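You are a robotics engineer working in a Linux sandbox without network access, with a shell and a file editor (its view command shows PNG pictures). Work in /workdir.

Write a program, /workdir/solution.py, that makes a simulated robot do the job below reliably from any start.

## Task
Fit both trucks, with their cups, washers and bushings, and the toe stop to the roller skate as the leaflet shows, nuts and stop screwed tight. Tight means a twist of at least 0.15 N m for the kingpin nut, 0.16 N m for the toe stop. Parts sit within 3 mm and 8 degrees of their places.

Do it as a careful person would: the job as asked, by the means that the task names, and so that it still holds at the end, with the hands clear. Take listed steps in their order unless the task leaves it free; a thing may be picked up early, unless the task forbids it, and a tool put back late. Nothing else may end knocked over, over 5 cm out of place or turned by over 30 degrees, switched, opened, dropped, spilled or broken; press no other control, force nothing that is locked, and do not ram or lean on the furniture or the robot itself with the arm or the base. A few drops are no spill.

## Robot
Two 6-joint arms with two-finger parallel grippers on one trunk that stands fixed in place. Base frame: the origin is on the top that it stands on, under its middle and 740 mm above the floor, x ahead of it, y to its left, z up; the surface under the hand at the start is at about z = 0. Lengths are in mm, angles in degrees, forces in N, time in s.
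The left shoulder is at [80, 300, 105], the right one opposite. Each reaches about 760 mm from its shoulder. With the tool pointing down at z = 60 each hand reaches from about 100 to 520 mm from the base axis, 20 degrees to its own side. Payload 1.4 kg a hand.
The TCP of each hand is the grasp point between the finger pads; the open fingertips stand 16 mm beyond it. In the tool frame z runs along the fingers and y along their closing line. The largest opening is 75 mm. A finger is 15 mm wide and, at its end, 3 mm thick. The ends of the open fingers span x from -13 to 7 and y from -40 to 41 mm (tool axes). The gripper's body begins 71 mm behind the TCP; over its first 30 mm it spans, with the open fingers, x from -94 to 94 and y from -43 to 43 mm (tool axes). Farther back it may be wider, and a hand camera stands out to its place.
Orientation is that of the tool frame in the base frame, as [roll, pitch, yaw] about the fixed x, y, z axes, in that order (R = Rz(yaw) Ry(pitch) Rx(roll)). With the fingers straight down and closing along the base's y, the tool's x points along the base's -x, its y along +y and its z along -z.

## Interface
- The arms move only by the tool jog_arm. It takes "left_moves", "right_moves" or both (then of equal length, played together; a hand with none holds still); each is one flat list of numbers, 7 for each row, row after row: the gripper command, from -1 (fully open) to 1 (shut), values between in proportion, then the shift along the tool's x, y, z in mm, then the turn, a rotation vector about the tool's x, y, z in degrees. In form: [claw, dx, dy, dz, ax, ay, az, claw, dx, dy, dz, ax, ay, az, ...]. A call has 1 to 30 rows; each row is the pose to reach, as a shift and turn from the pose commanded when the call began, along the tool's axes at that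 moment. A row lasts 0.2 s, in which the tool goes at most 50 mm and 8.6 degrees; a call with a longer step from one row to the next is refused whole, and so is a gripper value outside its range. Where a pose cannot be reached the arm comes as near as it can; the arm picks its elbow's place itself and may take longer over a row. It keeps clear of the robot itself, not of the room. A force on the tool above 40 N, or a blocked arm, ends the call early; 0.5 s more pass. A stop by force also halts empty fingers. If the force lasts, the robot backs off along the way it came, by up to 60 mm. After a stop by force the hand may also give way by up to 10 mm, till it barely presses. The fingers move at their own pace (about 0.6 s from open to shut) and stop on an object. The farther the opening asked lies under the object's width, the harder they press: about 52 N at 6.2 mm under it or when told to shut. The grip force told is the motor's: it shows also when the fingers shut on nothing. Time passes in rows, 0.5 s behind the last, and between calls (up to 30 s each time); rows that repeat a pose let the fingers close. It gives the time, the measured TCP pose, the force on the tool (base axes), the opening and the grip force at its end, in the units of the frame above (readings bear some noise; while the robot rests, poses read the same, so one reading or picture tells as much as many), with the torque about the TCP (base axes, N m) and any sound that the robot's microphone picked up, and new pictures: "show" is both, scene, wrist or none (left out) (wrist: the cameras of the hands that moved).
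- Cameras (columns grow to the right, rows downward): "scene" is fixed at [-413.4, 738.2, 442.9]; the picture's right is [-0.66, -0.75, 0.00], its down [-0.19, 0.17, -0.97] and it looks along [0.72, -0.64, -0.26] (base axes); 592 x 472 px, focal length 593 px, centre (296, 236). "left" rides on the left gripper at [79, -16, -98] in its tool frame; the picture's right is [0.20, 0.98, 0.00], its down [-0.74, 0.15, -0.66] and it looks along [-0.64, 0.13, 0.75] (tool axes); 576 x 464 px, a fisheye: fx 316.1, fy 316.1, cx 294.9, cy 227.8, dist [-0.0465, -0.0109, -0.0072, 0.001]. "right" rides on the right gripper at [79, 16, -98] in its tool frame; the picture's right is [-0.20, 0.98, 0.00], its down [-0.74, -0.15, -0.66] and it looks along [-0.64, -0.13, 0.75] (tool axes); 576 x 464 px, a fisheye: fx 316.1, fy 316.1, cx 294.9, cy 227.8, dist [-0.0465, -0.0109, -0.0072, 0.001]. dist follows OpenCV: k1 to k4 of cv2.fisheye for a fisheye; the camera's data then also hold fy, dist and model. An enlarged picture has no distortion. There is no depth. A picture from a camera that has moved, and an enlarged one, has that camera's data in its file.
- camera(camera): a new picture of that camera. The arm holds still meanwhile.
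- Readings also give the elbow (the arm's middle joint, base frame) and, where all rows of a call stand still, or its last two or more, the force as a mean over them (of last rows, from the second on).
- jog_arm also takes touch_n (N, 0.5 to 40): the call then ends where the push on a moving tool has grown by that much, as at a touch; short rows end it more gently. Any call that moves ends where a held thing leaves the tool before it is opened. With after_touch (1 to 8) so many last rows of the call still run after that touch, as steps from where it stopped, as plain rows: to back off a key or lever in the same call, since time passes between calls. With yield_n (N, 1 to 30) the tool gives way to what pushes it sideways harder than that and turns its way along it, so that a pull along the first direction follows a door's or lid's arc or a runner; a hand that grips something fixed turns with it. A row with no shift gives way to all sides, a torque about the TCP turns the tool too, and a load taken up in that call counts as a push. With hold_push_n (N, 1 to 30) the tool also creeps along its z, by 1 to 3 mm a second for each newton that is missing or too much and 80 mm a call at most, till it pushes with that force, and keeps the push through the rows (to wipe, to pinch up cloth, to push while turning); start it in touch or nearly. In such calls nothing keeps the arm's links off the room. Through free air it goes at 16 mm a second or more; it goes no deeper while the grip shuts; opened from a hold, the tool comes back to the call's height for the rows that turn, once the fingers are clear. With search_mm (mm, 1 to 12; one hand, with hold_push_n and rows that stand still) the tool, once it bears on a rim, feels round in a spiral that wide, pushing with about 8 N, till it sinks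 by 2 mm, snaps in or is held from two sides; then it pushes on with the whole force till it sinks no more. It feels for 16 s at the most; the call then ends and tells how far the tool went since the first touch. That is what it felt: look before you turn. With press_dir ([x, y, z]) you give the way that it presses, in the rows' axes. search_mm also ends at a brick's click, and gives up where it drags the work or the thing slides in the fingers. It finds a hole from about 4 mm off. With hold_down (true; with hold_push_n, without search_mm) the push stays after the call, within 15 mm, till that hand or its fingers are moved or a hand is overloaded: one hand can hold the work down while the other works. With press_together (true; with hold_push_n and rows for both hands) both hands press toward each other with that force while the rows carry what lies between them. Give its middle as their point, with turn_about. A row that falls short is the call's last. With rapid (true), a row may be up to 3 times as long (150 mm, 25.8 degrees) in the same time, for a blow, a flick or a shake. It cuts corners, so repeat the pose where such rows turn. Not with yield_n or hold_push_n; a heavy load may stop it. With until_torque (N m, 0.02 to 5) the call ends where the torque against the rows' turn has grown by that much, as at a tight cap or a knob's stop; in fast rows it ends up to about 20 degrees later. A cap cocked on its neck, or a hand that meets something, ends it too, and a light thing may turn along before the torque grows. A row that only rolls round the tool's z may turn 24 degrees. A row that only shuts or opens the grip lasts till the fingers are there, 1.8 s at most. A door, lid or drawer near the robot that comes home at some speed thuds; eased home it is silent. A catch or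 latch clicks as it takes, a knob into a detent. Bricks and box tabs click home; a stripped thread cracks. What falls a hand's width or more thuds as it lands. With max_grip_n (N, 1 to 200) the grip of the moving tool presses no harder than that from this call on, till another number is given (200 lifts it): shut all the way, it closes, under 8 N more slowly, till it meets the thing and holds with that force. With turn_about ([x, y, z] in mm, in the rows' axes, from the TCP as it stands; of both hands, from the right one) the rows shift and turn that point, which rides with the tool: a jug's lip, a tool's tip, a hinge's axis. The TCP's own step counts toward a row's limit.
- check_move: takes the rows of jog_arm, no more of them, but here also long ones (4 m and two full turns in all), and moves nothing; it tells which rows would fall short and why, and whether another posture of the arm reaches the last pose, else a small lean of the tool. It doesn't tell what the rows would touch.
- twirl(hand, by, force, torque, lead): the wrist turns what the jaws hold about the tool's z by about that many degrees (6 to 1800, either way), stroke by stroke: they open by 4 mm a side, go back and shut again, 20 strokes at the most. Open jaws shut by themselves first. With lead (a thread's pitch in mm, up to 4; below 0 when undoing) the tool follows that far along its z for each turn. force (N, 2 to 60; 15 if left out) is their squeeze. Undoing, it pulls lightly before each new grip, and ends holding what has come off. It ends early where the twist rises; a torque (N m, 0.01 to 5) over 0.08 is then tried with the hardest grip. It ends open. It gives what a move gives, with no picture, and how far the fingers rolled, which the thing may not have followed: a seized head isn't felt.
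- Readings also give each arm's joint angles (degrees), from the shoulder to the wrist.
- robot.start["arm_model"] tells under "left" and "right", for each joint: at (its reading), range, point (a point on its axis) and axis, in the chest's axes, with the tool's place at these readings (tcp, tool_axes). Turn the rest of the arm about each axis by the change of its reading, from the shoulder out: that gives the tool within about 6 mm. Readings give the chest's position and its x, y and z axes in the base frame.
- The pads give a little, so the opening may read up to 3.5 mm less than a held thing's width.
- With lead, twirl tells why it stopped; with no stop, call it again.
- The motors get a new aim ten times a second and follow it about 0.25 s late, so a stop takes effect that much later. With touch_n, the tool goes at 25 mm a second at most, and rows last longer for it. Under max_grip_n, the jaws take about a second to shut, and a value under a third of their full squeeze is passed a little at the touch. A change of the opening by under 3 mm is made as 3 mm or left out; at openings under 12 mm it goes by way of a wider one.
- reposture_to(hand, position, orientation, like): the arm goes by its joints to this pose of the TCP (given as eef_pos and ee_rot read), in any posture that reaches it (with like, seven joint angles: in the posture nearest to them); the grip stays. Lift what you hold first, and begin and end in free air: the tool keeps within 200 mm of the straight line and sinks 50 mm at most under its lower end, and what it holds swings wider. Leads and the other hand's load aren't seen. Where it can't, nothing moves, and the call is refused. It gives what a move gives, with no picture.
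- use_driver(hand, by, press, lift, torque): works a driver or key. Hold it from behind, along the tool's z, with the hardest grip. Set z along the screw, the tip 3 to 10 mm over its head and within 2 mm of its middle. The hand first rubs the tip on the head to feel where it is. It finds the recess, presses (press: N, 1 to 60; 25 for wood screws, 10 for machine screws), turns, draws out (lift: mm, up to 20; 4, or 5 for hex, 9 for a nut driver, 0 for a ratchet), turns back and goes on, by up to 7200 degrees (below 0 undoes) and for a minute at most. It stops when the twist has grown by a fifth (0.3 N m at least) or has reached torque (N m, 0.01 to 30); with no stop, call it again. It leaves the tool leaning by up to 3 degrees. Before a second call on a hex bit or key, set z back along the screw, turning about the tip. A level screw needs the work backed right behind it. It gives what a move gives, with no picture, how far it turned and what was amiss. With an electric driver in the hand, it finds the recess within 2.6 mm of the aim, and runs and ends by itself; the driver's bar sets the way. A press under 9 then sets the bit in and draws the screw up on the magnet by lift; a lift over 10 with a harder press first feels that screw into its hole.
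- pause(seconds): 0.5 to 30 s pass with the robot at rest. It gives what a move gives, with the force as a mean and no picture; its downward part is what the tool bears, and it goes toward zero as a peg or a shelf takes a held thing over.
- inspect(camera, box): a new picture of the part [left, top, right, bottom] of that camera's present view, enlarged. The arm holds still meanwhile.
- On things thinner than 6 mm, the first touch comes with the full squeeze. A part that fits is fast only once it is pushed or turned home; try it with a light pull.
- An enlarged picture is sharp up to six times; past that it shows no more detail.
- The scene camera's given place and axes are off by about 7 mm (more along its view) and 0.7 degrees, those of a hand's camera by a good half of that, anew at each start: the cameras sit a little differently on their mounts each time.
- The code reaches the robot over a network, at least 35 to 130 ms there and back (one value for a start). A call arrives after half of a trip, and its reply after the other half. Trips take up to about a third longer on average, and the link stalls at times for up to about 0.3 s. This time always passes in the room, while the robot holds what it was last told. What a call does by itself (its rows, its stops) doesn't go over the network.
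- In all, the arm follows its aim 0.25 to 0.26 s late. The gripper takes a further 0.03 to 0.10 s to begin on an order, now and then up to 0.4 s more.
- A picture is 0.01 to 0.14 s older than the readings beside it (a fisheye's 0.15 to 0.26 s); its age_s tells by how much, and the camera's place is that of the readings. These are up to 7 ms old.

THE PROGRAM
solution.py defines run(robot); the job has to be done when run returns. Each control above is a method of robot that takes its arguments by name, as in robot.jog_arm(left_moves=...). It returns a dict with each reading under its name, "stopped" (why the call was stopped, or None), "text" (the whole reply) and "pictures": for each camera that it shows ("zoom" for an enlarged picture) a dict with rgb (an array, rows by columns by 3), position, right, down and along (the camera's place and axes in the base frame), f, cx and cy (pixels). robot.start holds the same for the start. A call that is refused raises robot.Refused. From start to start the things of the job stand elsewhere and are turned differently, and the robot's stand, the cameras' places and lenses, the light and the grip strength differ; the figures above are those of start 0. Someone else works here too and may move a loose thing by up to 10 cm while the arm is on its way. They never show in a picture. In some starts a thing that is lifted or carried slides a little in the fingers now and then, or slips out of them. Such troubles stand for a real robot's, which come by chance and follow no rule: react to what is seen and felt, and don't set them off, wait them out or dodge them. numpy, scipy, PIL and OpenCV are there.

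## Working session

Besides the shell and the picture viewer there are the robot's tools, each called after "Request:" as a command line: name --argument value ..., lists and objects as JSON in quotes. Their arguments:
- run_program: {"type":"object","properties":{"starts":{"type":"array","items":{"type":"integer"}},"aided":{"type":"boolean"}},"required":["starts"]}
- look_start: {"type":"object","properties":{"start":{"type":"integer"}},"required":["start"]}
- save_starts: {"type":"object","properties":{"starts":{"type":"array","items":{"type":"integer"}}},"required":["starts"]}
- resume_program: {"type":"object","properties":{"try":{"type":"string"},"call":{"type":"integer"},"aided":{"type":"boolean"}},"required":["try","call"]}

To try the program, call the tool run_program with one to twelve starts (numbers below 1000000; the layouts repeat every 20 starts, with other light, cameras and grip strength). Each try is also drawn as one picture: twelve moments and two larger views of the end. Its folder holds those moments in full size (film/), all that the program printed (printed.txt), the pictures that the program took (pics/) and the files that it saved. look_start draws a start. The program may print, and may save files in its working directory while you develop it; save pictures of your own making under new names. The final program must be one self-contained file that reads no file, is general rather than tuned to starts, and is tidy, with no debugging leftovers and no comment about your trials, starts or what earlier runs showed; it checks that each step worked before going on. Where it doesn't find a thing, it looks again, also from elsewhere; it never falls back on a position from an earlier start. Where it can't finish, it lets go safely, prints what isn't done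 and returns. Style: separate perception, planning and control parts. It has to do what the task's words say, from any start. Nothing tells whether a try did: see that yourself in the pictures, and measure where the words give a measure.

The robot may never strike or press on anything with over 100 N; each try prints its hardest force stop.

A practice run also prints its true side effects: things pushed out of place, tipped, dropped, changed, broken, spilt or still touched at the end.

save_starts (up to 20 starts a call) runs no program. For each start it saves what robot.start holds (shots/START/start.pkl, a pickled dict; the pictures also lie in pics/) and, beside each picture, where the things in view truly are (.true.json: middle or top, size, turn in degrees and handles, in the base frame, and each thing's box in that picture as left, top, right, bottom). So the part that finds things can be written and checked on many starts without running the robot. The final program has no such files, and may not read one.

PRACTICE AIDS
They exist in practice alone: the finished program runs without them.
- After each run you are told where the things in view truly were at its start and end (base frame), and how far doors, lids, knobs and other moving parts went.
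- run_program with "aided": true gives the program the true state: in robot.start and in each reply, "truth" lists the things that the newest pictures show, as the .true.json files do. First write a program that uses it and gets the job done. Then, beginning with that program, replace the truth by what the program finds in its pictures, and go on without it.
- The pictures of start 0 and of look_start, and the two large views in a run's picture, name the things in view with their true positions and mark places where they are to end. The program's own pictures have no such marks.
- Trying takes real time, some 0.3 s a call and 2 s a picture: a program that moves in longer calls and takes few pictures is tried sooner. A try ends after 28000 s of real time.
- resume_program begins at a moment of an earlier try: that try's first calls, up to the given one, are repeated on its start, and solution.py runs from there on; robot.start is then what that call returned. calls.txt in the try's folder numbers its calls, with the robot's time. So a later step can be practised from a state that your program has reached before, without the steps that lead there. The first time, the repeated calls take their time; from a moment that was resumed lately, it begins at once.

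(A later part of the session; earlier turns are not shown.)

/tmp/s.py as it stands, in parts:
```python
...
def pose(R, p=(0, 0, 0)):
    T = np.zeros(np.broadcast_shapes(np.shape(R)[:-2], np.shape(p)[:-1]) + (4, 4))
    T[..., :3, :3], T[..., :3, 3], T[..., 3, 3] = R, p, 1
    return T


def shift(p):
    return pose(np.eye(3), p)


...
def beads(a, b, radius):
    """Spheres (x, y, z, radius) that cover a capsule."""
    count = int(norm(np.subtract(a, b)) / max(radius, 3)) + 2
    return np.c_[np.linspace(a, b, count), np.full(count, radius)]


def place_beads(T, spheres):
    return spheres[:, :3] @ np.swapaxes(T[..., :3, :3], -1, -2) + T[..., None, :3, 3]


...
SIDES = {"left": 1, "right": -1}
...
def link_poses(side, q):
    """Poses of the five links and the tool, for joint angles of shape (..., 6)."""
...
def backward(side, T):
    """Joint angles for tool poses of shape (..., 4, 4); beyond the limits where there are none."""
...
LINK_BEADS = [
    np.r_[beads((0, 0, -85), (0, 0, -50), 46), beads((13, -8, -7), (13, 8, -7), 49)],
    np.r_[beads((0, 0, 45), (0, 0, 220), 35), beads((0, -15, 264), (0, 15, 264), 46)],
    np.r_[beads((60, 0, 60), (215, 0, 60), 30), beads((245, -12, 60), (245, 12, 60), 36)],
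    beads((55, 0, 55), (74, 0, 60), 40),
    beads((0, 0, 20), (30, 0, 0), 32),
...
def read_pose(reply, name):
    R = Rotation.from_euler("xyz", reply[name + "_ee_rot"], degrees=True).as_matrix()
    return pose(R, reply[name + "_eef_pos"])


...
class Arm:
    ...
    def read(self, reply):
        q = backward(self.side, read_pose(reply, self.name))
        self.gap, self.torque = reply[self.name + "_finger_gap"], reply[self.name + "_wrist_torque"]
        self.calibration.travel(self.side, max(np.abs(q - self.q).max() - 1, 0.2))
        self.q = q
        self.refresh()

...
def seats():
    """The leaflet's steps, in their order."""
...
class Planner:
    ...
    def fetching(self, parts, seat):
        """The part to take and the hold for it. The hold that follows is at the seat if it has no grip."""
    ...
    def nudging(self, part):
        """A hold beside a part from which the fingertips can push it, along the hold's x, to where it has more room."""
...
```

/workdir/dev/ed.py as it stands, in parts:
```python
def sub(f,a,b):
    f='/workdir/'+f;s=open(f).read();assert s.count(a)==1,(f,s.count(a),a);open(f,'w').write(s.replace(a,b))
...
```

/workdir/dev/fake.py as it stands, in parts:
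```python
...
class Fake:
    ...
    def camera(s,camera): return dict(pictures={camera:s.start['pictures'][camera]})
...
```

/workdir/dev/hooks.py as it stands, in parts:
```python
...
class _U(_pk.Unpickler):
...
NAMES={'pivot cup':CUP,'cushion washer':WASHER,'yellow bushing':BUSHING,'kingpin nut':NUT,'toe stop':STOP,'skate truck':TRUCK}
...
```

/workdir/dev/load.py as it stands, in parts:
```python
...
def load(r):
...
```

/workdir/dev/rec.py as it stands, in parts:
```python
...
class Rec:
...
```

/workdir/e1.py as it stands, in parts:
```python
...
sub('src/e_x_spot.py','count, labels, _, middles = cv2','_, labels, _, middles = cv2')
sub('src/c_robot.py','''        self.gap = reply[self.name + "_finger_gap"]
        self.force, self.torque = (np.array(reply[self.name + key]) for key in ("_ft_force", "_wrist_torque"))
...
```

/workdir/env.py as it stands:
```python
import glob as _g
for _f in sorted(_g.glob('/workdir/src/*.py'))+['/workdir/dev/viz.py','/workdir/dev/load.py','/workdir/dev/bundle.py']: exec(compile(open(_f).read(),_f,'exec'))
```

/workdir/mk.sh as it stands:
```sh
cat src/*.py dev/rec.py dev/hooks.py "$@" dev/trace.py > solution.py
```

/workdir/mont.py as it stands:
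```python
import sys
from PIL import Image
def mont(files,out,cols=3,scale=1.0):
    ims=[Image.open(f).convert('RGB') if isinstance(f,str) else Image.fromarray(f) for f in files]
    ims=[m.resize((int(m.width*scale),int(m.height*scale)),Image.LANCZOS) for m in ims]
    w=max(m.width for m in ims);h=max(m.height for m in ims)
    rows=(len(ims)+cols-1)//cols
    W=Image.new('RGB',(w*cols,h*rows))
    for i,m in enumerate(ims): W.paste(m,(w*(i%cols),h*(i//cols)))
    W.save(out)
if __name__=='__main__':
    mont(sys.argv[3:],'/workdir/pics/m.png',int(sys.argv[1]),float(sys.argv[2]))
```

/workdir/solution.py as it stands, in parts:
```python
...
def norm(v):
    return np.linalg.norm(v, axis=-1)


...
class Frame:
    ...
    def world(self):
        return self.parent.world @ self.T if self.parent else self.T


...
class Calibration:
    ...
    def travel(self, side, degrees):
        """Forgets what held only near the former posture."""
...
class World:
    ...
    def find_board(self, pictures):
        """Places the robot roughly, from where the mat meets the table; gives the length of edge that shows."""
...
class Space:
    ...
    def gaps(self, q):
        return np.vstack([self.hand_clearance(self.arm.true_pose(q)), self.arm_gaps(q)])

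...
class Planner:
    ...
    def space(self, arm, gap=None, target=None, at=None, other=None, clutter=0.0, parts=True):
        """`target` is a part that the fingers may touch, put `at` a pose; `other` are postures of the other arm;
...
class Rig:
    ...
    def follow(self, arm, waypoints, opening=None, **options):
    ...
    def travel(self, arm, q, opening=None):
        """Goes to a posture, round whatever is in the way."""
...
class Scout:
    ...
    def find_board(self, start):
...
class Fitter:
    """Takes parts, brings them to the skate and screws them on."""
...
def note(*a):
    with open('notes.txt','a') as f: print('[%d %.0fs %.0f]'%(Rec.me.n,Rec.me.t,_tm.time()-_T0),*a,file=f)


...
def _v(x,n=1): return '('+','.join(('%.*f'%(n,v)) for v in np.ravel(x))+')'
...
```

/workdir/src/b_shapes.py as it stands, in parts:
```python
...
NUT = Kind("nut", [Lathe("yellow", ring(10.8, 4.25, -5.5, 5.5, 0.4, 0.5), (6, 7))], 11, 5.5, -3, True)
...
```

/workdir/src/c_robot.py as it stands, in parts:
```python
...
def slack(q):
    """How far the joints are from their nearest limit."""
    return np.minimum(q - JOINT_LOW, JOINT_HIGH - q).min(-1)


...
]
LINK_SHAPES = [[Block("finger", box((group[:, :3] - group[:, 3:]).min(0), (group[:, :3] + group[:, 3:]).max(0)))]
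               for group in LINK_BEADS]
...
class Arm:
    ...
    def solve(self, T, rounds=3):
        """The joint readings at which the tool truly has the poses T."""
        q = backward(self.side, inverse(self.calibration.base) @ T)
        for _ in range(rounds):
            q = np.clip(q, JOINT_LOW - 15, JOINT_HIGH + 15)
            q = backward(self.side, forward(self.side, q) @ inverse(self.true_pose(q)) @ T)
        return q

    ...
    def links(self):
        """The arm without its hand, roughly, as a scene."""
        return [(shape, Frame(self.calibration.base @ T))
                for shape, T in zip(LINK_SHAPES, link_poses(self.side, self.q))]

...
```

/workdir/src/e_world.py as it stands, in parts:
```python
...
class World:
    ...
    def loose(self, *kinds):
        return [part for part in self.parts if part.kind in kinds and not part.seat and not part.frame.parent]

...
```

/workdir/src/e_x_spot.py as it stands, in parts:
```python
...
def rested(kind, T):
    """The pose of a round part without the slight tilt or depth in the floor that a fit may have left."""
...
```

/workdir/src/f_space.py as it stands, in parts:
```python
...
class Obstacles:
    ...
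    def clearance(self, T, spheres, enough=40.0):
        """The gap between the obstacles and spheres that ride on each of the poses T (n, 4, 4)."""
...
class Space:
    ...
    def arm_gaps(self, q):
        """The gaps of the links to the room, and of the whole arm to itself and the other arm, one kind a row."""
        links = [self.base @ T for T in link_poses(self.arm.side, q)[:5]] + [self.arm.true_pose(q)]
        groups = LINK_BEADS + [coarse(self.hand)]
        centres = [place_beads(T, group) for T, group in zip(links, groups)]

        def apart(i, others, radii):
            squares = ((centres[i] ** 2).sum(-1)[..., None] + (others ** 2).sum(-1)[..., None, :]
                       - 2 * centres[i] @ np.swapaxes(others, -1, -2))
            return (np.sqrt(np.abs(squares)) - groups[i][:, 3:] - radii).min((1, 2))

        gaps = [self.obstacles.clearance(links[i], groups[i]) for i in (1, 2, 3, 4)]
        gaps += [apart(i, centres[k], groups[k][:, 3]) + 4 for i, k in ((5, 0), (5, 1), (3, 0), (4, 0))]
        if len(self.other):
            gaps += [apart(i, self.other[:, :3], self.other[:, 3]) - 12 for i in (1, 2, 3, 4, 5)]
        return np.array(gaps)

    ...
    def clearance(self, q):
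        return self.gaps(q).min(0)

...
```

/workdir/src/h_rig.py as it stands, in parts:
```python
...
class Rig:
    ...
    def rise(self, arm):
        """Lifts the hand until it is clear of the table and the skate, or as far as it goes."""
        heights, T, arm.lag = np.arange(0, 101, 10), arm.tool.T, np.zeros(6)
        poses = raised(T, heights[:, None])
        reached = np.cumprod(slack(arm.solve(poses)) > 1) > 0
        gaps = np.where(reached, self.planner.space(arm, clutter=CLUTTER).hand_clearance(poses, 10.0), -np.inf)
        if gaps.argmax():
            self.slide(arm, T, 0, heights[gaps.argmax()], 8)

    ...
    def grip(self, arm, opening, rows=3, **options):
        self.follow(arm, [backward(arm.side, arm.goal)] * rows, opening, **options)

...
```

```bash
cd /workdir && cat dev/load.py dev/cp.py | head -80; sed -n 1,60p dev/trace.py
```

```text
import pickle,glob,sys,time,json,os
sys.path.insert(0,'/workdir')
from mont import mont
np.set_printoptions(precision=2,suppress=True,linewidth=200)
class LazyPic(dict):
    def __getitem__(s,k):
        return cv2.imread(dict.__getitem__(s,'file'))[...,::-1].copy() if k=='rgb' else dict.__getitem__(s,k)
def rundir(r): return glob.glob('/workdir/runs/%03d_*'%r)[0] if isinstance(r,int) else r
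def load(r):
    d=rundir(r);L=[]
    with open(d+'/log.pkl','rb') as f:
        while True:
            try: L.append(pickle.load(f))
            except EOFError: break
    if isinstance(L[0],list): L=[dict(e,r=dict(e['r'],pictures=e['pics'])) for e in L[0] if 'pics' in e]
    F={c:sorted(glob.glob(d+'/pics/*_%s.png'%c),key=lambda f:int(os.path.basename(f).split('_')[0])) for c in ('left','right','scene','zoom')}
    for e in L[::-1]:
        if isinstance(e['r'],dict):
            for c,p in list(e['r']['pictures'].items()): e['r']['pictures'][c]=LazyPic(p,file=F[c].pop() if F[c] else None)
    return L
def campose(p): return pose(Rotation.from_matrix(np.array([p['right'],p['down'],p['along']]).T).as_matrix(),p['position'])
def readpose(r,h): return pose(Rotation.from_euler('xyz',r[h+'_ee_rot'],degrees=True).as_matrix(),r[h+'_eef_pos'])
exec(open('/workdir/env.py').read());exec(open('/workdir/dev/rec.py').read());exec(open('/workdir/dev/hooks.py').read())
class _R: n=0;t=0;truth=[]
Rec.me=_R()
def note(*a): print(*a)


def _wrap(cls,name,before=None,after=None):
    f=getattr(cls,name)
    def g(s,*a,**k):
        c=before(s,*a,**k) if before else None
        r=f(s,*a,**k)
        if after: after(r,c,s,*a,**k)
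        return r
    setattr(cls,name,g)
def _v(x,n=1): return '('+','.join(('%.*f'%(n,v)) for v in np.ravel(x))+')'
def _p(part): return '%s%s t%.0f'%(part.kind.name[:3],_v(part.centre),angle_between(part.axis,EZ))
def _tr(part):
    c=apply(part.frame.world,(13.5,0,0) if part.kind is TRUCK else (0,0,0));C=[t for t in Rec.me.truth if t['name'] in NAMES]
    C=[t for t in C if NAMES[t['name']] is part.kind] if c[2]>100 else C
    if not C: return ''
    t=min(C,key=lambda t:norm(t['centre']-BOARD[0]-c));return 'TRUE %s%s t%d'%(NAMES[t['name']].name[:3],_v(t['centre']-BOARD[0]-c,0),t['tilt'])
def _board(r,c,s,*a):
    o=inverse(s.world.calibration.base)[:2,3];BOARD[0]=np.r_[BOARDS[norm(BOARDS-o).argmin()],0.];note('BOARD',_v(o),*[_v(a.camera.T[:3,3]) for a in s.world.arms])
def true_board(): pass
_wrap(World,'find_board',after=lambda r,c,s,*a:BOARD.__setitem__(0,np.r_[BOARDS[norm(BOARDS+s.calibration.origin[:2,3]).argmin()],0.]))
_wrap(Scout,'find_board',after=_board)
_wrap(World,'find_hand',lambda s,a,p:a.tool.T,lambda r,c,s,a,p:(snap('hand'),note(' hand',a.name[0],r,_v(to_twist(inverse(c)@a.tool.T)))))
_wrap(Scout,'adopt',after=lambda r,c,s,v,pl,part,sup:(cv2.imwrite('ov_%04d_id.jpg'%Rec.me.n,_ov(Outline(v,s.world.scene(part)+[(part.kind.shape,part.frame)],[part.frame]))[::-1,::-1,::-1]),note(' found' if part in s.world.parts else ' reject','%.2f'%sup,_p(part),_v(part.nut_odds,0),_tr(part))))
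_wrap(Scout,'lose',lambda s,p:note('LOSE',_p(p)))
_wrap(World,'find_part',after=lambda r,c,s,p,*a:(snap('part'),note(' part %.2f'%r,_p(p),_tr(p))))
_wrap(World,'find_skate',lambda s,a,p,sc:(a.tool.T,s.calibration.cov),lambda r,c,s,a,p,sc:(r and c[1] is s.calibration.cov) or (snap('miss'+a.name[0]),note(' WIDE',a.name[0],r,'%.2f'%Fit.last.support(s.skate),_v((a.tool.T-c[0])[:3,3]))))
_wrap(World,'find_at_skate',lambda s,p,*a:(p.frame.T,{a:apply(a.tool.T,PAD) for a in s.arms}),lambda r,c,s,p,pics,sw,g:(snap('sk'),note(' seen',*[a.name[0]+_v(apply(a.tool.T,PAD)-c[1][a]) for a in r],_v(list(r.values()),2),_v([Fit.last.support(s.skate,v) for v in range(len(r))],1),_p(p),'d',_v((p.frame.T-c[0])[:3,3]),_tr(p))))
def _learn(s,side,q,b,seen,cov):
    with open('learn.pkl','ab') as f: _pk.dump((Rec.me.n,side,q,b,seen,cov,s.expect(side,q,b)[::2],s.origin),f)
_wrap(Calibration,'learn',_learn)
def _tw(r,c,s,a,w,*x,**k):
    if any(f.name=='twist_in' for f in _tb.extract_stack()[-4:]): note(' twist',_v(a.held.centre),'lag',_v(w[-1]-a.q),'F',_v(a.force,0),'M %.2f'%a.torque[2])
_wrap(Rig,'follow',after=_tw)
_wrap(Fitter,'pick',lambda s,p,h:note('PICK',_p(p),h.arm.name,'cost %.1f lean %d w%d o%d'%(h.cost,h.grip.lean,h.grip.width,h.opening),'DETOUR '+_v(h.then.pose[:3,3],0) if h.then.grip else ''),lambda r,c,s,p,h:note(' held %.1f'%h.arm.gap,_v(to_twist(p.frame.T@h.grip.pose)),_v(p.nut_odds,0)))
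_wrap(Fitter,'let_go',lambda s,a,o,T:note(' letgo',_p(a.held),'F',_v(a.force,0),a.gap))
_wrap(Fitter,'stroke',after=lambda r,c,s,a,seat,T,an,f=None:note(' stroke','%.2f'%(f or 0),an,'%.0f'%-rotvec(a.tool.T[:3,:3]@T[:3,:3].T)[2],'F',_v(a.force,0),'M %.2f'%a.torque[2],a.gap,'pad',_v(apply(a.tool.T,PAD)-seat.pose[:3,3]),'want %.1f'%(apply(T,PAD)[2]-seat.pose[2,3])))
_wrap(Fitter,'fit',lambda s,seat:(checkpoint(s),note('STEP',seat.name)))
_wrap(Fitter,'tighten',lambda s,p:(checkpoint(s),note('TIGHTEN')))
_wrap(Fitter,'nudge',lambda s,p:note('NUDGE',_p(p)))
MISHAPS=Trouble,
_NT=[0]
def _trouble(s,m):
    note('TROUBLE',m,*[f.name for f in _tb.extract_stack()[-8:-1] if f.name!='g'][-4:]);_NT[0]+=1
    assert _NT[0]<NMAX and not _os.path.exists('/workdir/STOP'),'enough'
Trouble.__init__=_trouble
_run=run
def run(robot):
    try: _run(Rec(robot));note('END')
    except Exception: note('CRASH',_tb.format_exc()[-1200:])
```

```bash
cd /workdir && ls runs/031_start340/film runs/021_start60/film; cat runs/031_start340/film/*.json 2>/dev/null | head -5; ls runs/031_start340/pics | wc -l
```

```text
runs/031_start340/film:
00_0s.png
01_53s.png
02_97s.png
03_160s.png
04_255s.png
05_400s.png
06_558s.png
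07_766s.png
08_944s.png
09_1168s.png
10_1373s.png
11_1623s.png
624ls: cannot access 'runs/021_start60/film': No such file or directory
```

```bash
cd /workdir && cat env.py; sed -n 1,200p dev/hooks.py | grep -n "def \|BOARDS" ; cat > /tmp/g.py <<'E'
exec(open('/workdir/dev/cp.py').read())
for d,n,s,cp in (('031_start340',701,'right',690),('031_start340',698,'right',690),('031_start340',719,'right',690),('031_start340',720,'right',690),('025_start79',547,'left',None),('025_start79',546,'left',None)):
    L=load('/workdir/runs/'+d)
    r=L[n]['r']; side=SIDES[s]
    q=backward(side,read_pose(r,s))
    print(d,n,q)
    for i,T in enumerate(link_poses(side,q)):
        print('  ',i,T[:3,3], place_beads(T,LINK_BEADS[i])[[0,-1]].ravel() if i<5 else '')
    o='left' if s=='right' else 'right'
    print('  other',r[o+'_joint angles'],r[o+'_eef_pos'])
    print([ (t['name'],t.get('centre'),t.get('size')) for t in L[0]['r']['truth'] if t['name'] not in NAMES])
E
python3 /tmp/g.py
```

```text
import glob as _g
for _f in sorted(_g.glob('/workdir/src/*.py'))+['/workdir/dev/viz.py','/workdir/dev/load.py','/workdir/dev/bundle.py']: exec(compile(open(_f).read(),_f,'exec'))
3:def _ov(o):
9:def _fit1(s,*a,**k):
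12:def snap(name):
15:    def persistent_id(s,o):
20:    def persistent_load(s,i):
23:def checkpoint(o):
25:def restore(run,n):
30:def truth_near(part):
34:BOARDS=np.array([(318,18),(318,-82),(368,18),(368,-32),(368,68),(368,18),(368,-32),(318,118),(318,18),(368,68),(368,-82),(318,18),(368,-32),(368,-32),(368,-82),(318,-32),(318,18),(318,18),(318,-82),(268,-32)])
35:def true_board():
41:def _rd1(s,r): s.force=np.array(r[s.name+'_ft_force']);_rd0(s,r)
031_start340 701 [ 70.91  55.05  50.11  49.99  50.02 -85.91]
   0 [  60.  -300.   105.1] [  60.   -300.     20.1    56.69 -285.1    98.1 ]
   1 [  66.54 -281.1   105.1 ] [  78.6  -246.24  130.88  123.12  -71.7   256.34]
   2 [137.3  -76.61 256.34] [161.37  -7.05 298.55 208.41 165.62 250.16]
   3 [219.75 161.69 250.16] [243.63 230.7  223.36 247.72 242.53 208.22]
   4 [229.92 191.08 183.01] [235.86 208.23 191.41 214.86 206.51 162.15]
   5 [181.2 274.1  40.5] 
  other [-8.6, -34.7, 0.0, 84.5, 60.4, 91.4, 0.2] [285.1, 338.2, 401.9]
[('right wheel of the rear truck', [443.0, 304.0, 39.0], None)]
031_start340 698 [ 70.65  53.77  50.25  52.71  51.86 -85.8 ]
   0 [  60.  -300.   105.1] [  60.   -300.     20.1    56.76 -285.08   98.1 ]
   1 [  66.63 -281.13  105.1 ] [  78.65 -246.88  131.69  123.03  -75.22  261.12]
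   2 [137.19 -80.19 261.12] [161.29 -11.55 304.8  209.44 161.77 259.97]
   3 [220.76 157.8  259.97] [244.7  225.97 231.17 248.71 237.38 215.69]
   4 [230.44 185.38 191.99] [236.53 202.71 199.89 216.05 200.31 170.31]
   5 [185.8 264.   45.7] 
  other [-8.6, -34.7, 0.0, 84.5, 60.4, 91.4, 0.2] [285.1, 338.2, 401.9]
[('right wheel of the rear truck', [443.0, 304.0, 39.0], None)]
031_start340 719 [ 70.98  66.17  15.57  75.17  50.21 -93.91]
   0 [  60.  -300.   105.1] [  60.   -300.     20.1    56.67 -285.1    98.1 ]
   1 [  66.52 -281.09  105.1 ] [  79.93 -242.18  123.28  131.04  -47.9   211.77]
   2 [145.22 -52.78 211.77] [161.76  -4.8  279.76 210.09 172.2  306.34]
   3 [221.43 168.29 306.34] [244.95 236.51 277.32 248.88 247.9  261.8 ]
   4 [230.89 195.72 238.27] [236.89 213.12 246.12 215.68 210.53 217.07]
   5 [183.  279.8  96.1] 
  other [-8.6, -34.7, 0.0, 84.5, 60.4, 91.4, 0.2] [285.1, 338.3, 402.0]
[('right wheel of the rear truck', [443.0, 304.0, 39.0], None)]
031_start340 720 [ 70.76  65.45  16.75  74.43  49.97 -93.91]
   0 [  60.  -300.   105.1] [  60.   -300.     20.1    56.73 -285.09   98.1 ]
   1 [  66.59 -281.12  105.1 ] [  80.08 -242.47  123.79  131.56  -49.44  214.77]
   2 [145.72 -54.39 214.77] [162.63  -5.94 282.35 211.7  171.07 307.43]
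   3 [223.03 167.11 307.43] [246.86 235.38 278.74 250.85 246.82 263.28]
   4 [232.7  194.82 239.49] [238.75 212.15 247.42 217.48 209.77 218.41]
   5 [184.7 279.8  97.9] 
  other [-46.3, -6.2, 0.0, 122.6, 71.6, 49.6, 59.5] [290.8, 343.5, 141.2]
[('right wheel of the rear truck', [443.0, 304.0, 39.0], None)]
025_start79 547 [77.76 56.88 48.94 28.19 80.85 -8.54]
   0 [ 60.  300.  105.1] [ 60.   300.    20.1   70.57 288.99  98.1 ]
   1 [ 64.24 280.45 105.1 ] [ 72.23 243.62 129.69 125.77  67.57 249.37]
   2 [111.11  64.39 249.37] [ 126.82   -8.01  290.75  176.28 -179.42  240.34]
   3 [ 164.55 -181.96  240.34] [ 181.04 -257.97  241.7   184.67 -274.72  232.1 ]
   4 [ 175.84 -233.99  188.94] [ 178.78 -247.56  203.33  175.7  -255.82  168.36]
   5 [ 175.1 -324.8   42.9] 
  other [-29.5, -34.9, 0.0, 85.0, 60.2, 90.6, 0.3] [258.4, -414.0, 399.8]
[('left wheel of the front truck', [339.0, -312.0, 40.0], None), ('right wheel of the front truck', [448.0, -313.0, 28.0], None), ('left wheel of the rear truck', [301.0, 305.0, 38.0], None), ('skate leaflet', [523.0, 260.0, 133.0], [420.0, 193.0, 265.0]), ('right wheel of the rear truck', [249.0, 402.0, 28.0], None)]
025_start79 546 [77.63 57.24 46.47 30.   80.77 -8.72]
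   0 [ 60.  300.  105.1] [ 60.   300.    20.1   70.6  289.02  98.1 ]
   1 [ 64.29 280.46 105.1 ] [ 72.4  243.5  129.45 126.51  66.82 247.95]
   2 [111.86  63.61 247.95] [ 127.4    -7.21  292.03  177.64 -180.2   248.19]
   3 [ 165.92 -182.77  248.19] [ 182.58 -258.73  249.95  186.26 -275.52  240.44]
   4 [ 177.38 -235.02  197.06] [ 180.34 -248.52  211.52  177.26 -256.96  176.6 ]
   5 [ 176.9 -326.6   51.5] 
  other [-29.5, -34.9, 0.0, 85.0, 60.2, 90.6, 0.3] [258.4, -414.0, 399.8]
[('left wheel of the front truck', [339.0, -312.0, 40.0], None), ('right wheel of the front truck', [448.0, -313.0, 28.0], None), ('left wheel of the rear truck', [301.0, 305.0, 38.0], None), ('skate leaflet', [523.0, 260.0, 133.0], [420.0, 193.0, 265.0]), ('right wheel of the rear truck', [249.0, 402.0, 28.0], None)]
```

View /workdir/runs/031_start340/film/09_1168s.png

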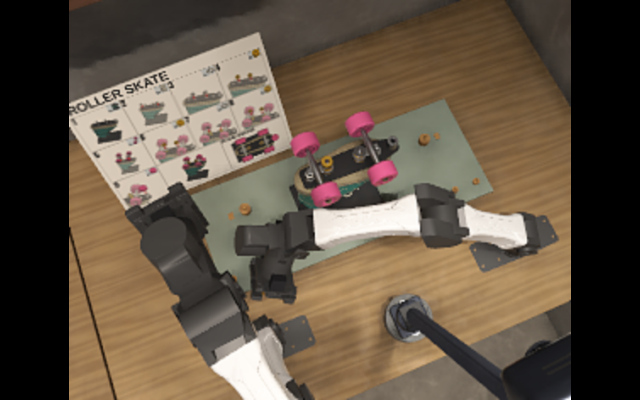

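```bash
cd /workdir && cat > z1.py <<'E'

def run(robot):
    f=Fitter(robot); f.scout.find_board(robot.start)
    L,R=sorted(f.world.arms,key=lambda a:-a.side)
    rig=f.rig; last={}
    j0=robot.jog_arm
    def jog(**k):
        r=j0(**k); last['t']=[l for l in r['text'].split('\n') if 'leant' in l]; last['r']=r; return r
    robot.jog_arm=jog
    def tell(tag):
        sp=f.planner.space(R,parts=False)
        note(tag,_v(R.q),'gaps',_v(sp.gaps(R.q[None]),0),last['t'],last['r']['right_ft_force'])
        return bool(last['t'])
    rig.travel(L,np.array([-80,-35,85,60,90,0.]))
    rig.travel(R,np.array([70.9,45,50,0,90,0.]),10); tell('high')
    for q2 in (50,53,56,58):
        rig.follow(R,[np.array([70.9,q2,50,0,90,0.])]); tell('down')
    for q2,q3 in ((56,50),(50,50),(45,50)):
        rig.follow(R,[np.array([70.9,q2,q3,-5,90,0.])])
        for q1 in np.arange(66,48,-0.7):
            try: rig.follow(R,[np.array([q1,q2,q3,-5,90,0.])])
            except Trouble: tell('stop'); break
            if tell('sweep') or norm(last['r']['right_ft_force'])>12: break
        robot.camera(camera='scene')
        rig.follow(R,[np.array([70.9,q2,q3,-5,90,0.])])
E
sh mk.sh z1.py && python3 -c "import ast;ast.parse(open('solution.py').read())"
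```

```text
(no output)
```

Request:
run_program --starts '[340]' --aided true

```text
start 340: the program ran to its end; ended at 86 s after 90 calls; force stops 0; side effects: none; picture: runs/032_start340/film.png
truly, at the start (base frame, mm): pivot cup middle [199.0, -3.0, 20.0], turned 143.0 degrees; cushion washer middle [223.0, 263.0, 23.0], turned -90.0 degrees; yellow bushing middle [180.0, 357.0, 6.0], turned -21.0 degrees; skate truck middle [394.0, 330.0, 26.0], turned -112.0 degrees; yellow bushing middle [227.0, 88.0, 18.0], turned 8.0 degrees; cushion washer middle [223.0, 318.0, 23.0], turned -90.0 degrees; pivot cup middle [263.0, -193.0, 20.0], turned 8.0 degrees; cushion washer middle [223.0, -227.0, 23.0], turned -90.0 degrees; yellow bushing middle [177.0, -79.0, 11.0], turned -91.0 degrees; skate truck middle [400.0, -317.0, 21.0], turned 60.0 degrees; yellow bushing middle [289.0, -229.0, 18.0], turned -14.0 degrees; cushion washer middle [223.0, -282.0, 23.0], turned -90.0 degrees; kingpin nut middle [219.0, 221.0, 18.0], turned 142.0 degrees; kingpin nut middle [179.0, 272.0, 11.0], turned -116.0 degrees; toe stop middle [183.0, -171.0, 19.0], turned -94.0 degrees; right wheel of the rear truck middle [443.0, 304.0, 39.0], turned to -8.9 degrees (shut 0.0, open 360.0)
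truly, at the end (base frame, mm): pivot cup middle [199.0, -3.0, 20.0], turned 143.0 degrees; cushion washer middle [223.0, 263.0, 23.0], turned -90.0 degrees; yellow bushing middle [180.0, 357.0, 6.0], turned -21.0 degrees; skate truck middle [394.0, 330.0, 26.0], turned -112.0 degrees; yellow bushing middle [227.0, 88.0, 18.0], turned 8.0 degrees; cushion washer middle [223.0, 318.0, 23.0], turned -90.0 degrees; pivot cup middle [263.0, -193.0, 20.0], turned 8.0 degrees; cushion washer middle [223.0, -227.0, 23.0], turned -90.0 degrees; yellow bushing middle [177.0, -79.0, 11.0], turned -91.0 degrees; skate truck middle [400.0, -317.0, 21.0], turned 60.0 degrees; yellow bushing middle [289.0, -229.0, 18.0], turned -14.0 degrees; cushion washer middle [223.0, -282.0, 23.0], turned -90.0 degrees; kingpin nut middle [219.0, 221.0, 18.0], turned 142.0 degrees; kingpin nut middle [179.0, 272.0, 11.0], turned -116.0 degrees; toe stop middle [183.0, -171.0, 19.0], turned -94.0 degrees; left wheel of the rear truck middle [341.0, 345.0, 39.0], turned to -8.9 degrees (shut 0.0, open 360.0)
truly, parts that move: right wheel of the rear truck turns from 0 (shut) to 360 (open) degrees: -8.9 at the start, -8.9 to -8.9 on the way, -8.9 at the end; right wheel of the front truck turns from 0 (shut) to 360 (open) degrees: -16 at the start, -16 to -16 on the way, -16 at the end; left wheel of the rear truck turns from 0 (shut) to 360 (open) degrees: -8.9 at the start, -8.9 to -8.9 on the way, -8.9 at the end
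```

```bash
cd /workdir && grep -v "found\|reject" runs/032_start340/notes.txt | cut -c1-220
```

```text
[5 5s 6]  hand l True (1.4,1.5,0.4,-4.2,2.1,3.9)
[6 5s 7]  hand r True (-0.8,-1.6,3.5,-5.2,-1.7,-4.4)
[24 5s 36] BOARD (319.3,19.5) (85.4,-18.8,-103.6) (81.6,21.6,-100.6)
[27 30s 43] high (70.8,44.4,50.4,0.4,90.0,-0.4) gaps (40,40,40,40,40,498,261,491,496) [] [-1.8, -5.1, -1.9]
[28 32s 44] down (70.7,49.6,50.1,0.2,89.8,-0.2) gaps (40,40,40,40,40,498,261,491,496) [] [0.1, 1.1, 0.0]
[29 32s 45] down (70.7,52.9,49.5,0.5,89.9,-0.2) gaps (40,40,40,40,40,498,261,492,497) [] [-1.5, -4.2, 0.3]
[30 33s 45] down (70.8,56.1,49.3,0.2,89.8,-0.2) gaps (40,40,34,40,40,499,261,492,497) [] [-1.0, -3.5, -0.7]
[31 34s 46] down (70.9,58.3,49.2,0.4,90.0,-0.2) gaps (22,40,25,40,40,498,261,492,497) [] [-0.9, -3.0, -0.5]
[33 36s 47] sweep (66.1,56.9,49.1,-4.7,89.9,-0.1) gaps (40,40,10,40,40,502,262,490,499) [] [0.8, 2.8, 1.3]
[34 37s 48] sweep (65.6,56.3,50.4,-5.3,90.0,-0.0) gaps (40,40,8,40,40,500,262,489,497) [] [2.9, 5.2, -0.4]
[35 38s 48] sweep (64.6,56.0,51.0,-5.3,89.8,-0.0) gaps (40,40,7,40,40,499,262,488,496) [] [-1.1, -2.8, -0.9]
[36 39s 49] sweep (64.1,56.1,50.2,-4.8,90.0,0.0) gaps (40,40,9,40,40,500,262,489,497) [] [-0.6, -2.0, -1.2]
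[37 40s 49] sweep (63.4,56.0,50.3,-4.9,90.0,-0.0) gaps (40,40,8,40,40,500,262,489,497) [] [-0.6, -1.0, -0.1]
[38 40s 50] sweep (62.6,56.0,50.2,-5.0,89.8,-0.1) gaps (40,40,7,40,40,501,262,489,497) [] [0.9, 4.0, 0.4]
[39 41s 50] sweep (61.9,56.2,50.3,-5.2,89.9,-0.0) gaps (40,40,4,40,40,501,262,489,497) [] [-1.5, -2.5, -0.8]
[40 42s 52] sweep (61.6,56.0,50.2,-5.0,90.1,-0.0) gaps (40,40,4,40,40,501,262,489,497) ['the right forearm leant on something, up to 4 N'] [1.5, 2.7, 1.1]
[44 46s 55] sweep (66.0,50.4,50.3,-5.2,89.9,0.0) gaps (40,40,40,40,40,501,262,489,497) [] [1.2, 3.4, 0.6]
[45 47s 56] sweep (65.3,50.6,49.8,-4.6,89.7,0.0) gaps (40,40,40,40,40,501,262,490,498) [] [1.0, 0.2, -0.2]
[46 48s 57] sweep (64.7,50.8,49.3,-4.3,90.1,0.0) gaps (40,40,40,40,40,502,262,491,499) [] [-0.2, -0.5, -0.5]
[47 49s 57] sweep (64.0,50.7,49.5,-4.5,90.0,0.0) gaps (40,40,40,40,40,502,262,490,499) [] [-0.6, -1.7, -0.6]
[48 49s 58] sweep (63.3,50.6,49.5,-4.5,89.9,0.0) gaps (40,40,39,40,40,502,262,490,498) [] [2.0, 3.9, 1.0]
[49 50s 58] sweep (62.7,50.6,49.7,-4.6,90.1,0.0) gaps (40,40,35,40,40,502,262,490,498) [] [-0.7, -0.4, -0.8]
[50 51s 59] sweep (61.8,50.6,49.5,-4.4,90.0,0.0) gaps (40,40,30,40,40,502,262,490,499) [] [0.8, 0.6, 0.8]
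[51 52s 60] sweep (61.0,50.6,49.5,-4.4,89.8,0.0) gaps (40,40,27,40,40,502,262,490,499) [] [0.9, 2.2, -0.2]
[52 53s 60] sweep (60.4,50.4,49.9,-4.6,89.8,0.0) gaps (40,40,23,40,40,501,262,490,498) [] [-1.2, -1.6, -1.3]
[53 54s 61] sweep (59.6,50.3,49.9,-4.6,89.9,-0.0) gaps (40,40,20,40,40,501,262,490,498) [] [2.0, 3.5, 0.8]
[54 54s 62] sweep (58.9,50.3,49.9,-4.5,89.7,-0.0) gaps (40,40,17,40,40,501,262,490,498) [] [0.5, 0.3, -0.2]
[55 55s 62] sweep (58.3,50.4,49.7,-4.5,89.8,0.0) gaps (40,40,15,40,40,502,262,490,498) [] [-0.1, -1.0, -0.6]
[56 56s 63] sweep (57.7,50.3,49.7,-4.4,90.0,0.0) gaps (40,40,14,40,40,502,262,490,498) [] [1.5, 2.5, 1.4]
[57 57s 64] sweep (57.2,50.5,49.5,-4.3,90.3,0.0) gaps (40,40,13,40,40,502,262,490,498) [] [-0.9, -1.2, -0.2]
[58 58s 66] sweep (56.7,50.5,49.4,-4.4,89.7,-0.0) gaps (40,40,12,40,40,502,262,490,499) [] [-1.2, -0.7, -0.9]
[59 59s 68] sweep (56.2,50.1,49.7,-4.9,89.6,-0.0) gaps (40,40,13,40,40,502,262,490,498) ['the right forearm leant on something, up to 4 N'] [1.1, 2.4, 0.7]
[63 63s 72] sweep (65.6,45.1,51.1,-5.8,89.6,0.1) gaps (40,40,40,40,40,500,262,488,497) [] [-1.3, -1.8, -1.4]
[64 64s 72] sweep (65.3,45.0,50.8,-5.7,89.8,0.1) gaps (40,40,40,40,40,501,262,489,497) [] [-1.3, -1.1, -0.9]
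[65 64s 73] sweep (64.6,45.0,50.8,-5.4,90.0,0.1) gaps (40,40,40,40,40,501,262,489,497) [] [-1.2, -2.5, -1.4]
[66 65s 73] sweep (63.8,44.5,51.5,-5.8,89.7,0.1) gaps (40,40,40,40,40,500,262,488,496) [] [0.2, 1.8, 0.9]
[67 66s 74] sweep (63.3,44.6,51.6,-5.8,89.9,0.1) gaps (40,40,40,40,40,500,262,488,496) [] [1.7, 1.4, -0.2]
[68 67s 74] sweep (62.4,44.7,50.6,-5.3,89.7,-0.0) gaps (40,40,40,40,40,501,262,489,497) [] [1.0, 0.7, -0.1]
[69 68s 75] sweep (61.9,44.7,50.6,-5.4,90.1,-0.0) gaps (40,40,40,40,40,501,262,489,497) [] [0.2, 0.7, 0.7]
[70 69s 75] sweep (61.1,44.7,50.7,-5.2,90.0,0.1) gaps (40,40,40,40,40,501,262,489,497) [] [0.5, 1.0, 0.6]
[71 69s 76] sweep (60.5,44.7,51.0,-5.5,90.1,0.1) gaps (40,40,40,40,40,500,262,488,497) [] [1.2, 1.7, 0.4]
[72 70s 77] sweep (60.0,44.3,52.2,-5.8,90.1,0.0) gaps (40,40,40,40,40,499,262,487,495) [] [-1.8, -3.8, -1.8]
[73 71s 77] sweep (59.1,44.3,51.6,-5.5,89.9,0.1) gaps (40,40,40,40,40,499,262,488,496) [] [-0.3, 0.7, -0.9]
[74 72s 78] sweep (58.5,44.4,51.3,-5.4,90.1,0.1) gaps (40,40,40,40,40,500,262,488,496) [] [0.0, 0.1, -0.7]
[75 73s 78] sweep (57.7,44.4,51.5,-5.5,90.0,0.1) gaps (40,40,40,40,40,500,262,488,496) [] [1.8, 1.8, 1.0]
[76 74s 79] sweep (56.8,44.4,51.5,-5.5,89.8,0.1) gaps (40,40,40,40,40,500,262,488,496) [] [-1.8, -2.6, -0.6]
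[77 74s 79] sweep (56.3,44.5,51.3,-5.4,90.0,0.1) gaps (40,40,40,40,40,500,262,488,496) [] [-1.4, -2.6, -2.8]
[78 75s 80] sweep (55.6,44.5,51.6,-5.9,90.2,0.0) gaps (40,40,39,40,40,500,262,488,496) [] [-0.5, -1.6, -1.0]
[79 76s 80] sweep (54.8,44.6,50.8,-5.0,89.9,0.0) gaps (40,40,40,40,40,500,262,489,497) [] [-0.6, -0.7, -1.0]
[80 77s 81] sweep (54.4,44.6,50.7,-5.3,90.2,-0.0) gaps (40,40,40,40,40,501,262,489,497) [] [-1.0, -2.6, -0.8]
[81 78s 82] sweep (53.7,44.7,50.2,-5.0,90.2,-0.0) gaps (40,40,40,40,40,501,262,490,498) [] [1.9, 3.0, 0.2]
[82 79s 82] sweep (52.7,44.6,51.0,-5.1,89.9,0.0) gaps (40,40,40,40,40,500,262,489,497) [] [1.5, 1.6, 0.2]
[83 80s 83] sweep (51.9,44.6,51.1,-5.3,89.7,-0.2) gaps (40,40,40,40,40,500,262,488,497) [] [1.3, 1.7, 0.4]
[84 80s 84] sweep (51.3,44.6,51.0,-5.3,89.8,-0.1) gaps (40,40,40,40,40,500,262,489,497) [] [1.1, 2.0, 0.3]
[85 81s 84] sweep (50.5,44.6,51.3,-5.5,89.8,-0.1) gaps (40,40,40,40,40,500,262,488,496) [] [-0.5, -0.7, 0.1]
[86 82s 85] sweep (49.7,44.2,52.1,-5.9,89.6,-0.1) gaps (40,40,40,40,40,499,263,487,495) [] [1.3, 0.9, -0.3]
[87 83s 85] sweep (49.0,44.4,51.8,-5.7,89.6,-0.1) gaps (40,40,40,40,40,499,263,487,496) [] [-2.7, -3.5, -1.2]
[88 84s 86] sweep (48.5,44.4,51.4,-5.5,89.8,-0.1) gaps (40,40,40,40,40,500,263,488,496) [] [-2.1, -2.2, -1.5]
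[90 86s 88] END
```

```bash
cd /workdir && cp -r src old/src_v2 && python3 - <<'E'
exec(open('/workdir/dev/ed.py').read())
print(open('/workdir/dev/ed.py').read())
E
sed -n 12,34p dev/hooks.py; nproc; ls runs | awk -F_ '{print $1}' | uniq -c | tail -14; for d in runs/02[45]_* runs/031_*; do echo $d $(ls $d | grep -c cp_); done
```

```text
def sub(f,a,b):
    f='/workdir/'+f;s=open(f).read();assert s.count(a)==1,(f,s.count(a),a);open(f,'w').write(s.replace(a,b))
def cut(f,a,z,b):
    f='/workdir/'+f;s=open(f).read();assert s.count(a)==1,(f,s.count(a),a);i=s.index(a);j=s.index(z,i+1) if z else len(s);open(f,'w').write(s[:i]+b+s[j:])

def snap(name):
    for i,o in enumerate(Fit.last.outlines): cv2.imwrite('ov_%04d_%s%d.jpg'%(Rec.me.n,name,i),_ov(o)[::-1,::-1,::-1])
class _P(_pk.Pickler):
    def persistent_id(s,o):
        if isinstance(o,Kind): return 'K'+o.name
        if isinstance(o,type) and globals().get(o.__name__) is o and o.__module__==Kind.__module__: return 'C'+o.__name__
        if isinstance(o,Rec): return 'R'
class _U(_pk.Unpickler):
    def persistent_load(s,i):
        if i=='R': return Rec.me
        return globals()[i[1:]] if i[0]=='C' else {k.name:k for k in (CUP,WASHER,BUSHING,NUT,STOP,TRUCK)}[i[1:]]
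def checkpoint(o):
    with open('cp_%04d.pkl'%Rec.me.n,'wb') as f: _P(f).dump((Rec.me.n,o))
def restore(run,n):
    import glob
    Rec.me.n,o=_U(open(glob.glob('/workdir/runs/%03d_*/cp_%04d.pkl'%(run,n))[0],'rb')).load();return o
NAMES={'pivot cup':CUP,'cushion washer':WASHER,'yellow bushing':BUSHING,'kingpin nut':NUT,'toe stop':STOP,'skate truck':TRUCK}
BOARD=[np.zeros(3)]
def truth_near(part):
    c=apply(part.frame.world,(13.5,0,0) if part.kind is TRUCK else (0,0,0));C=[t for t in Rec.me.truth if NAMES.get(t['name']) is part.kind]
    if not C: return None
    t=min(C,key=lambda t:norm(t['centre']-BOARD[0]-c));return 'est',c,'tilt %.1f'%angle_between(part.axis,EZ),'truth',t['centre']-BOARD[0],t['tilt'],t['yaw']
BOARDS=np.array([(318,18),(318,-82),(368,18),(368,-32),(368,68),(368,18),(368,-32),(318,118),(318,18),(368,68),(368,-82),(318,18),(368,-32),(368,-32),(368,-82),(318,-32),(318,18),(318,18),(318,-82),(268,-32)])
2
     10 019
      1 020
     10 021
      1 022
      1 023
      9 024
     12 025
     12 026
     12 027
      1 028
      1 029
      1 030
      6 031
      1 032
runs/024_start79 7
runs/024_start82 12
runs/024_start83 10
runs/024_start84 11
runs/024_start85 2
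runs/024_start86 12
runs/024_start90 15
runs/024_start92 12
runs/024_start96 18
runs/025_start102 10
runs/025_start103 18
runs/025_start104 8
runs/025_start105 18
runs/025_start106 18
runs/025_start110 18
runs/025_start111 18
runs/025_start112 18
runs/025_start113 18
runs/025_start116 18
runs/025_start79 18
runs/025_start99 18
runs/031_start305 18
runs/031_start310 18
runs/031_start312 18
runs/031_start316 18
runs/031_start340 18
runs/031_start345 18
```

```bash
cd /workdir && python3 - <<'E'
exec(open('/workdir/dev/ed.py').read())
sub('src/f_space.py',"        gaps = [self.obstacles.clearance(links[i], groups[i]) for i in (1, 2, 3, 4)]\n",
"        gaps = [self.obstacles.clearance(links[i], groups[i] + (0, 0, 0, LINK_EDGES[i])) for i in (1, 2, 3, 4)]\n")
sub('src/c_robot.py',"LINK_SHAPES = [[","# How far the edges of the square links stand out of their beads.\nLINK_EDGES = [0, 6, 12, 0, 0]\nLINK_SHAPES = [[")
sub('src/h_rig.py',"slack(arm.solve(poses)) > 1) > 0","slack(arm.solve(poses)) > np.clip(slack(arm.q) - 1, 1, 4)) > 0")
E
cat > /tmp/p.py <<'E'
exec(open('/workdir/dev/cp.py').read())
import time
def rest(d,n):
    Rec.me.n,o=_U(open('/workdir/runs/%s/cp_%04d.pkl'%(d,n),'rb')).load();return o
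S=seats()
seat=[s for s in S if s.name=='front nut'][0]
for e in ([0,0,0,0,0],[0,6,12,0,0]):
  LINK_EDGES[:]=e
  for k in range(4):
    f=rest('031_start340',690); f.planner.failed=[]; f.planner.rng=np.random.default_rng(k)
    parts=f.world.loose(NUT); p=parts[0]
    if k: p.frame.T=shift(np.r_[f.planner.rng.normal(0,1.5,2),0])@p.frame.T
    p.frame.T=rested(NUT,p.frame.T)
    t=time.time();p,h=f.planner.fetching(parts,seat)
    print(e,p.centre,p.axis,h.cost,h and (h.arm.name,h.grip.lean,h.grip.width,h.opening,h.arm.solve(h.pose@h.grip.pose), f.planner.space(h.arm).arm_gaps(h.arm.solve(h.pose@h.grip.pose)[None]).ravel()),'%.0fs'%(time.time()-t))
    if not h: n=f.planner.nudging(p); print('   nudge',n.cost,n and n.arm.name)
E
python3 /tmp/p.py
```

```text
[0, 0, 0, 0, 0] [-139.74  254.71   13.32] [-0.79  0.16  0.6 ] 12.606351587238358 ('right', np.int64(88), 22, 36, array([ 71.58,  55.74,  49.71,  51.2 ,  55.41, -85.08]), array([ 40.  ,  16.93,  40.  ,  40.  , 435.03, 222.94, 477.51, 442.71])) 7s
[0, 0, 0, 0, 0] [-139.22  255.94   13.32] [-0.79  0.16  0.6 ] 11.832059764217295 ('right', np.int64(88), 22, 36, array([ 71.57,  56.24,  48.77,  51.65,  55.41, -85.09]), array([ 40.  ,  17.9 ,  40.  ,  40.  , 436.36, 222.4 , 478.83, 444.04])) 4s
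[0, 0, 0, 0, 0] [-139.46  253.93   13.32] [-0.79  0.16  0.6 ] 12.842422154883915 ('right', np.int64(88), 22, 36, array([ 71.52,  55.52,  50.14,  51.04,  55.39, -85.14]), array([ 40.  ,  16.15,  40.  ,  40.  , 434.38, 223.13, 476.88, 442.03])) 6s
[0, 0, 0, 0, 0] [-136.68  250.88   13.32] [-0.79  0.16  0.6 ] 12.21606364052543 ('right', np.int64(88), 22, 36, array([ 71.13,  54.9 ,  51.27,  50.78,  55.23, -85.59]), array([ 40.  ,  12.68,  40.  ,  40.  , 432.33, 223.44, 475.02, 439.9 ])) 8s
[0, 6, 12, 0, 0] [-139.74  254.71   13.32] [-0.79  0.16  0.6 ] 15.672722347946944 ('right', np.int64(88), 22, 36, array([ 71.58,  55.74,  49.71,  51.2 ,  55.41, -85.08]), array([ 40.  ,   4.93,  40.  ,  40.  , 435.03, 222.94, 477.51, 442.71])) 7s
[0, 6, 12, 0, 0] [-139.22  255.94   13.32] [-0.79  0.16  0.6 ] 14.574352918147186 ('right', np.int64(88), 22, 36, array([ 71.57,  56.24,  48.77,  51.65,  55.41, -85.09]), array([ 40.  ,   5.9 ,  40.  ,  40.  , 436.36, 222.4 , 478.83, 444.04])) 5s
[0, 6, 12, 0, 0] [-139.46  253.93   13.32] [-0.79  0.16  0.6 ] 16.169033569208345 ('right', np.int64(88), 22, 36, array([ 71.52,  55.52,  50.14,  51.04,  55.39, -85.14]), array([ 40.  ,   4.15,  40.  ,  40.  , 434.38, 223.13, 476.88, 442.03])) 6s
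[0, 6, 12, 0, 0] [-136.68  250.88   13.32] [-0.79  0.16  0.6 ] inf <__main__.Hold object at 0x7eff8fd47bd0> 3s
   nudge inf <__main__.Hold object at 0x7eff8fe5c750>
```

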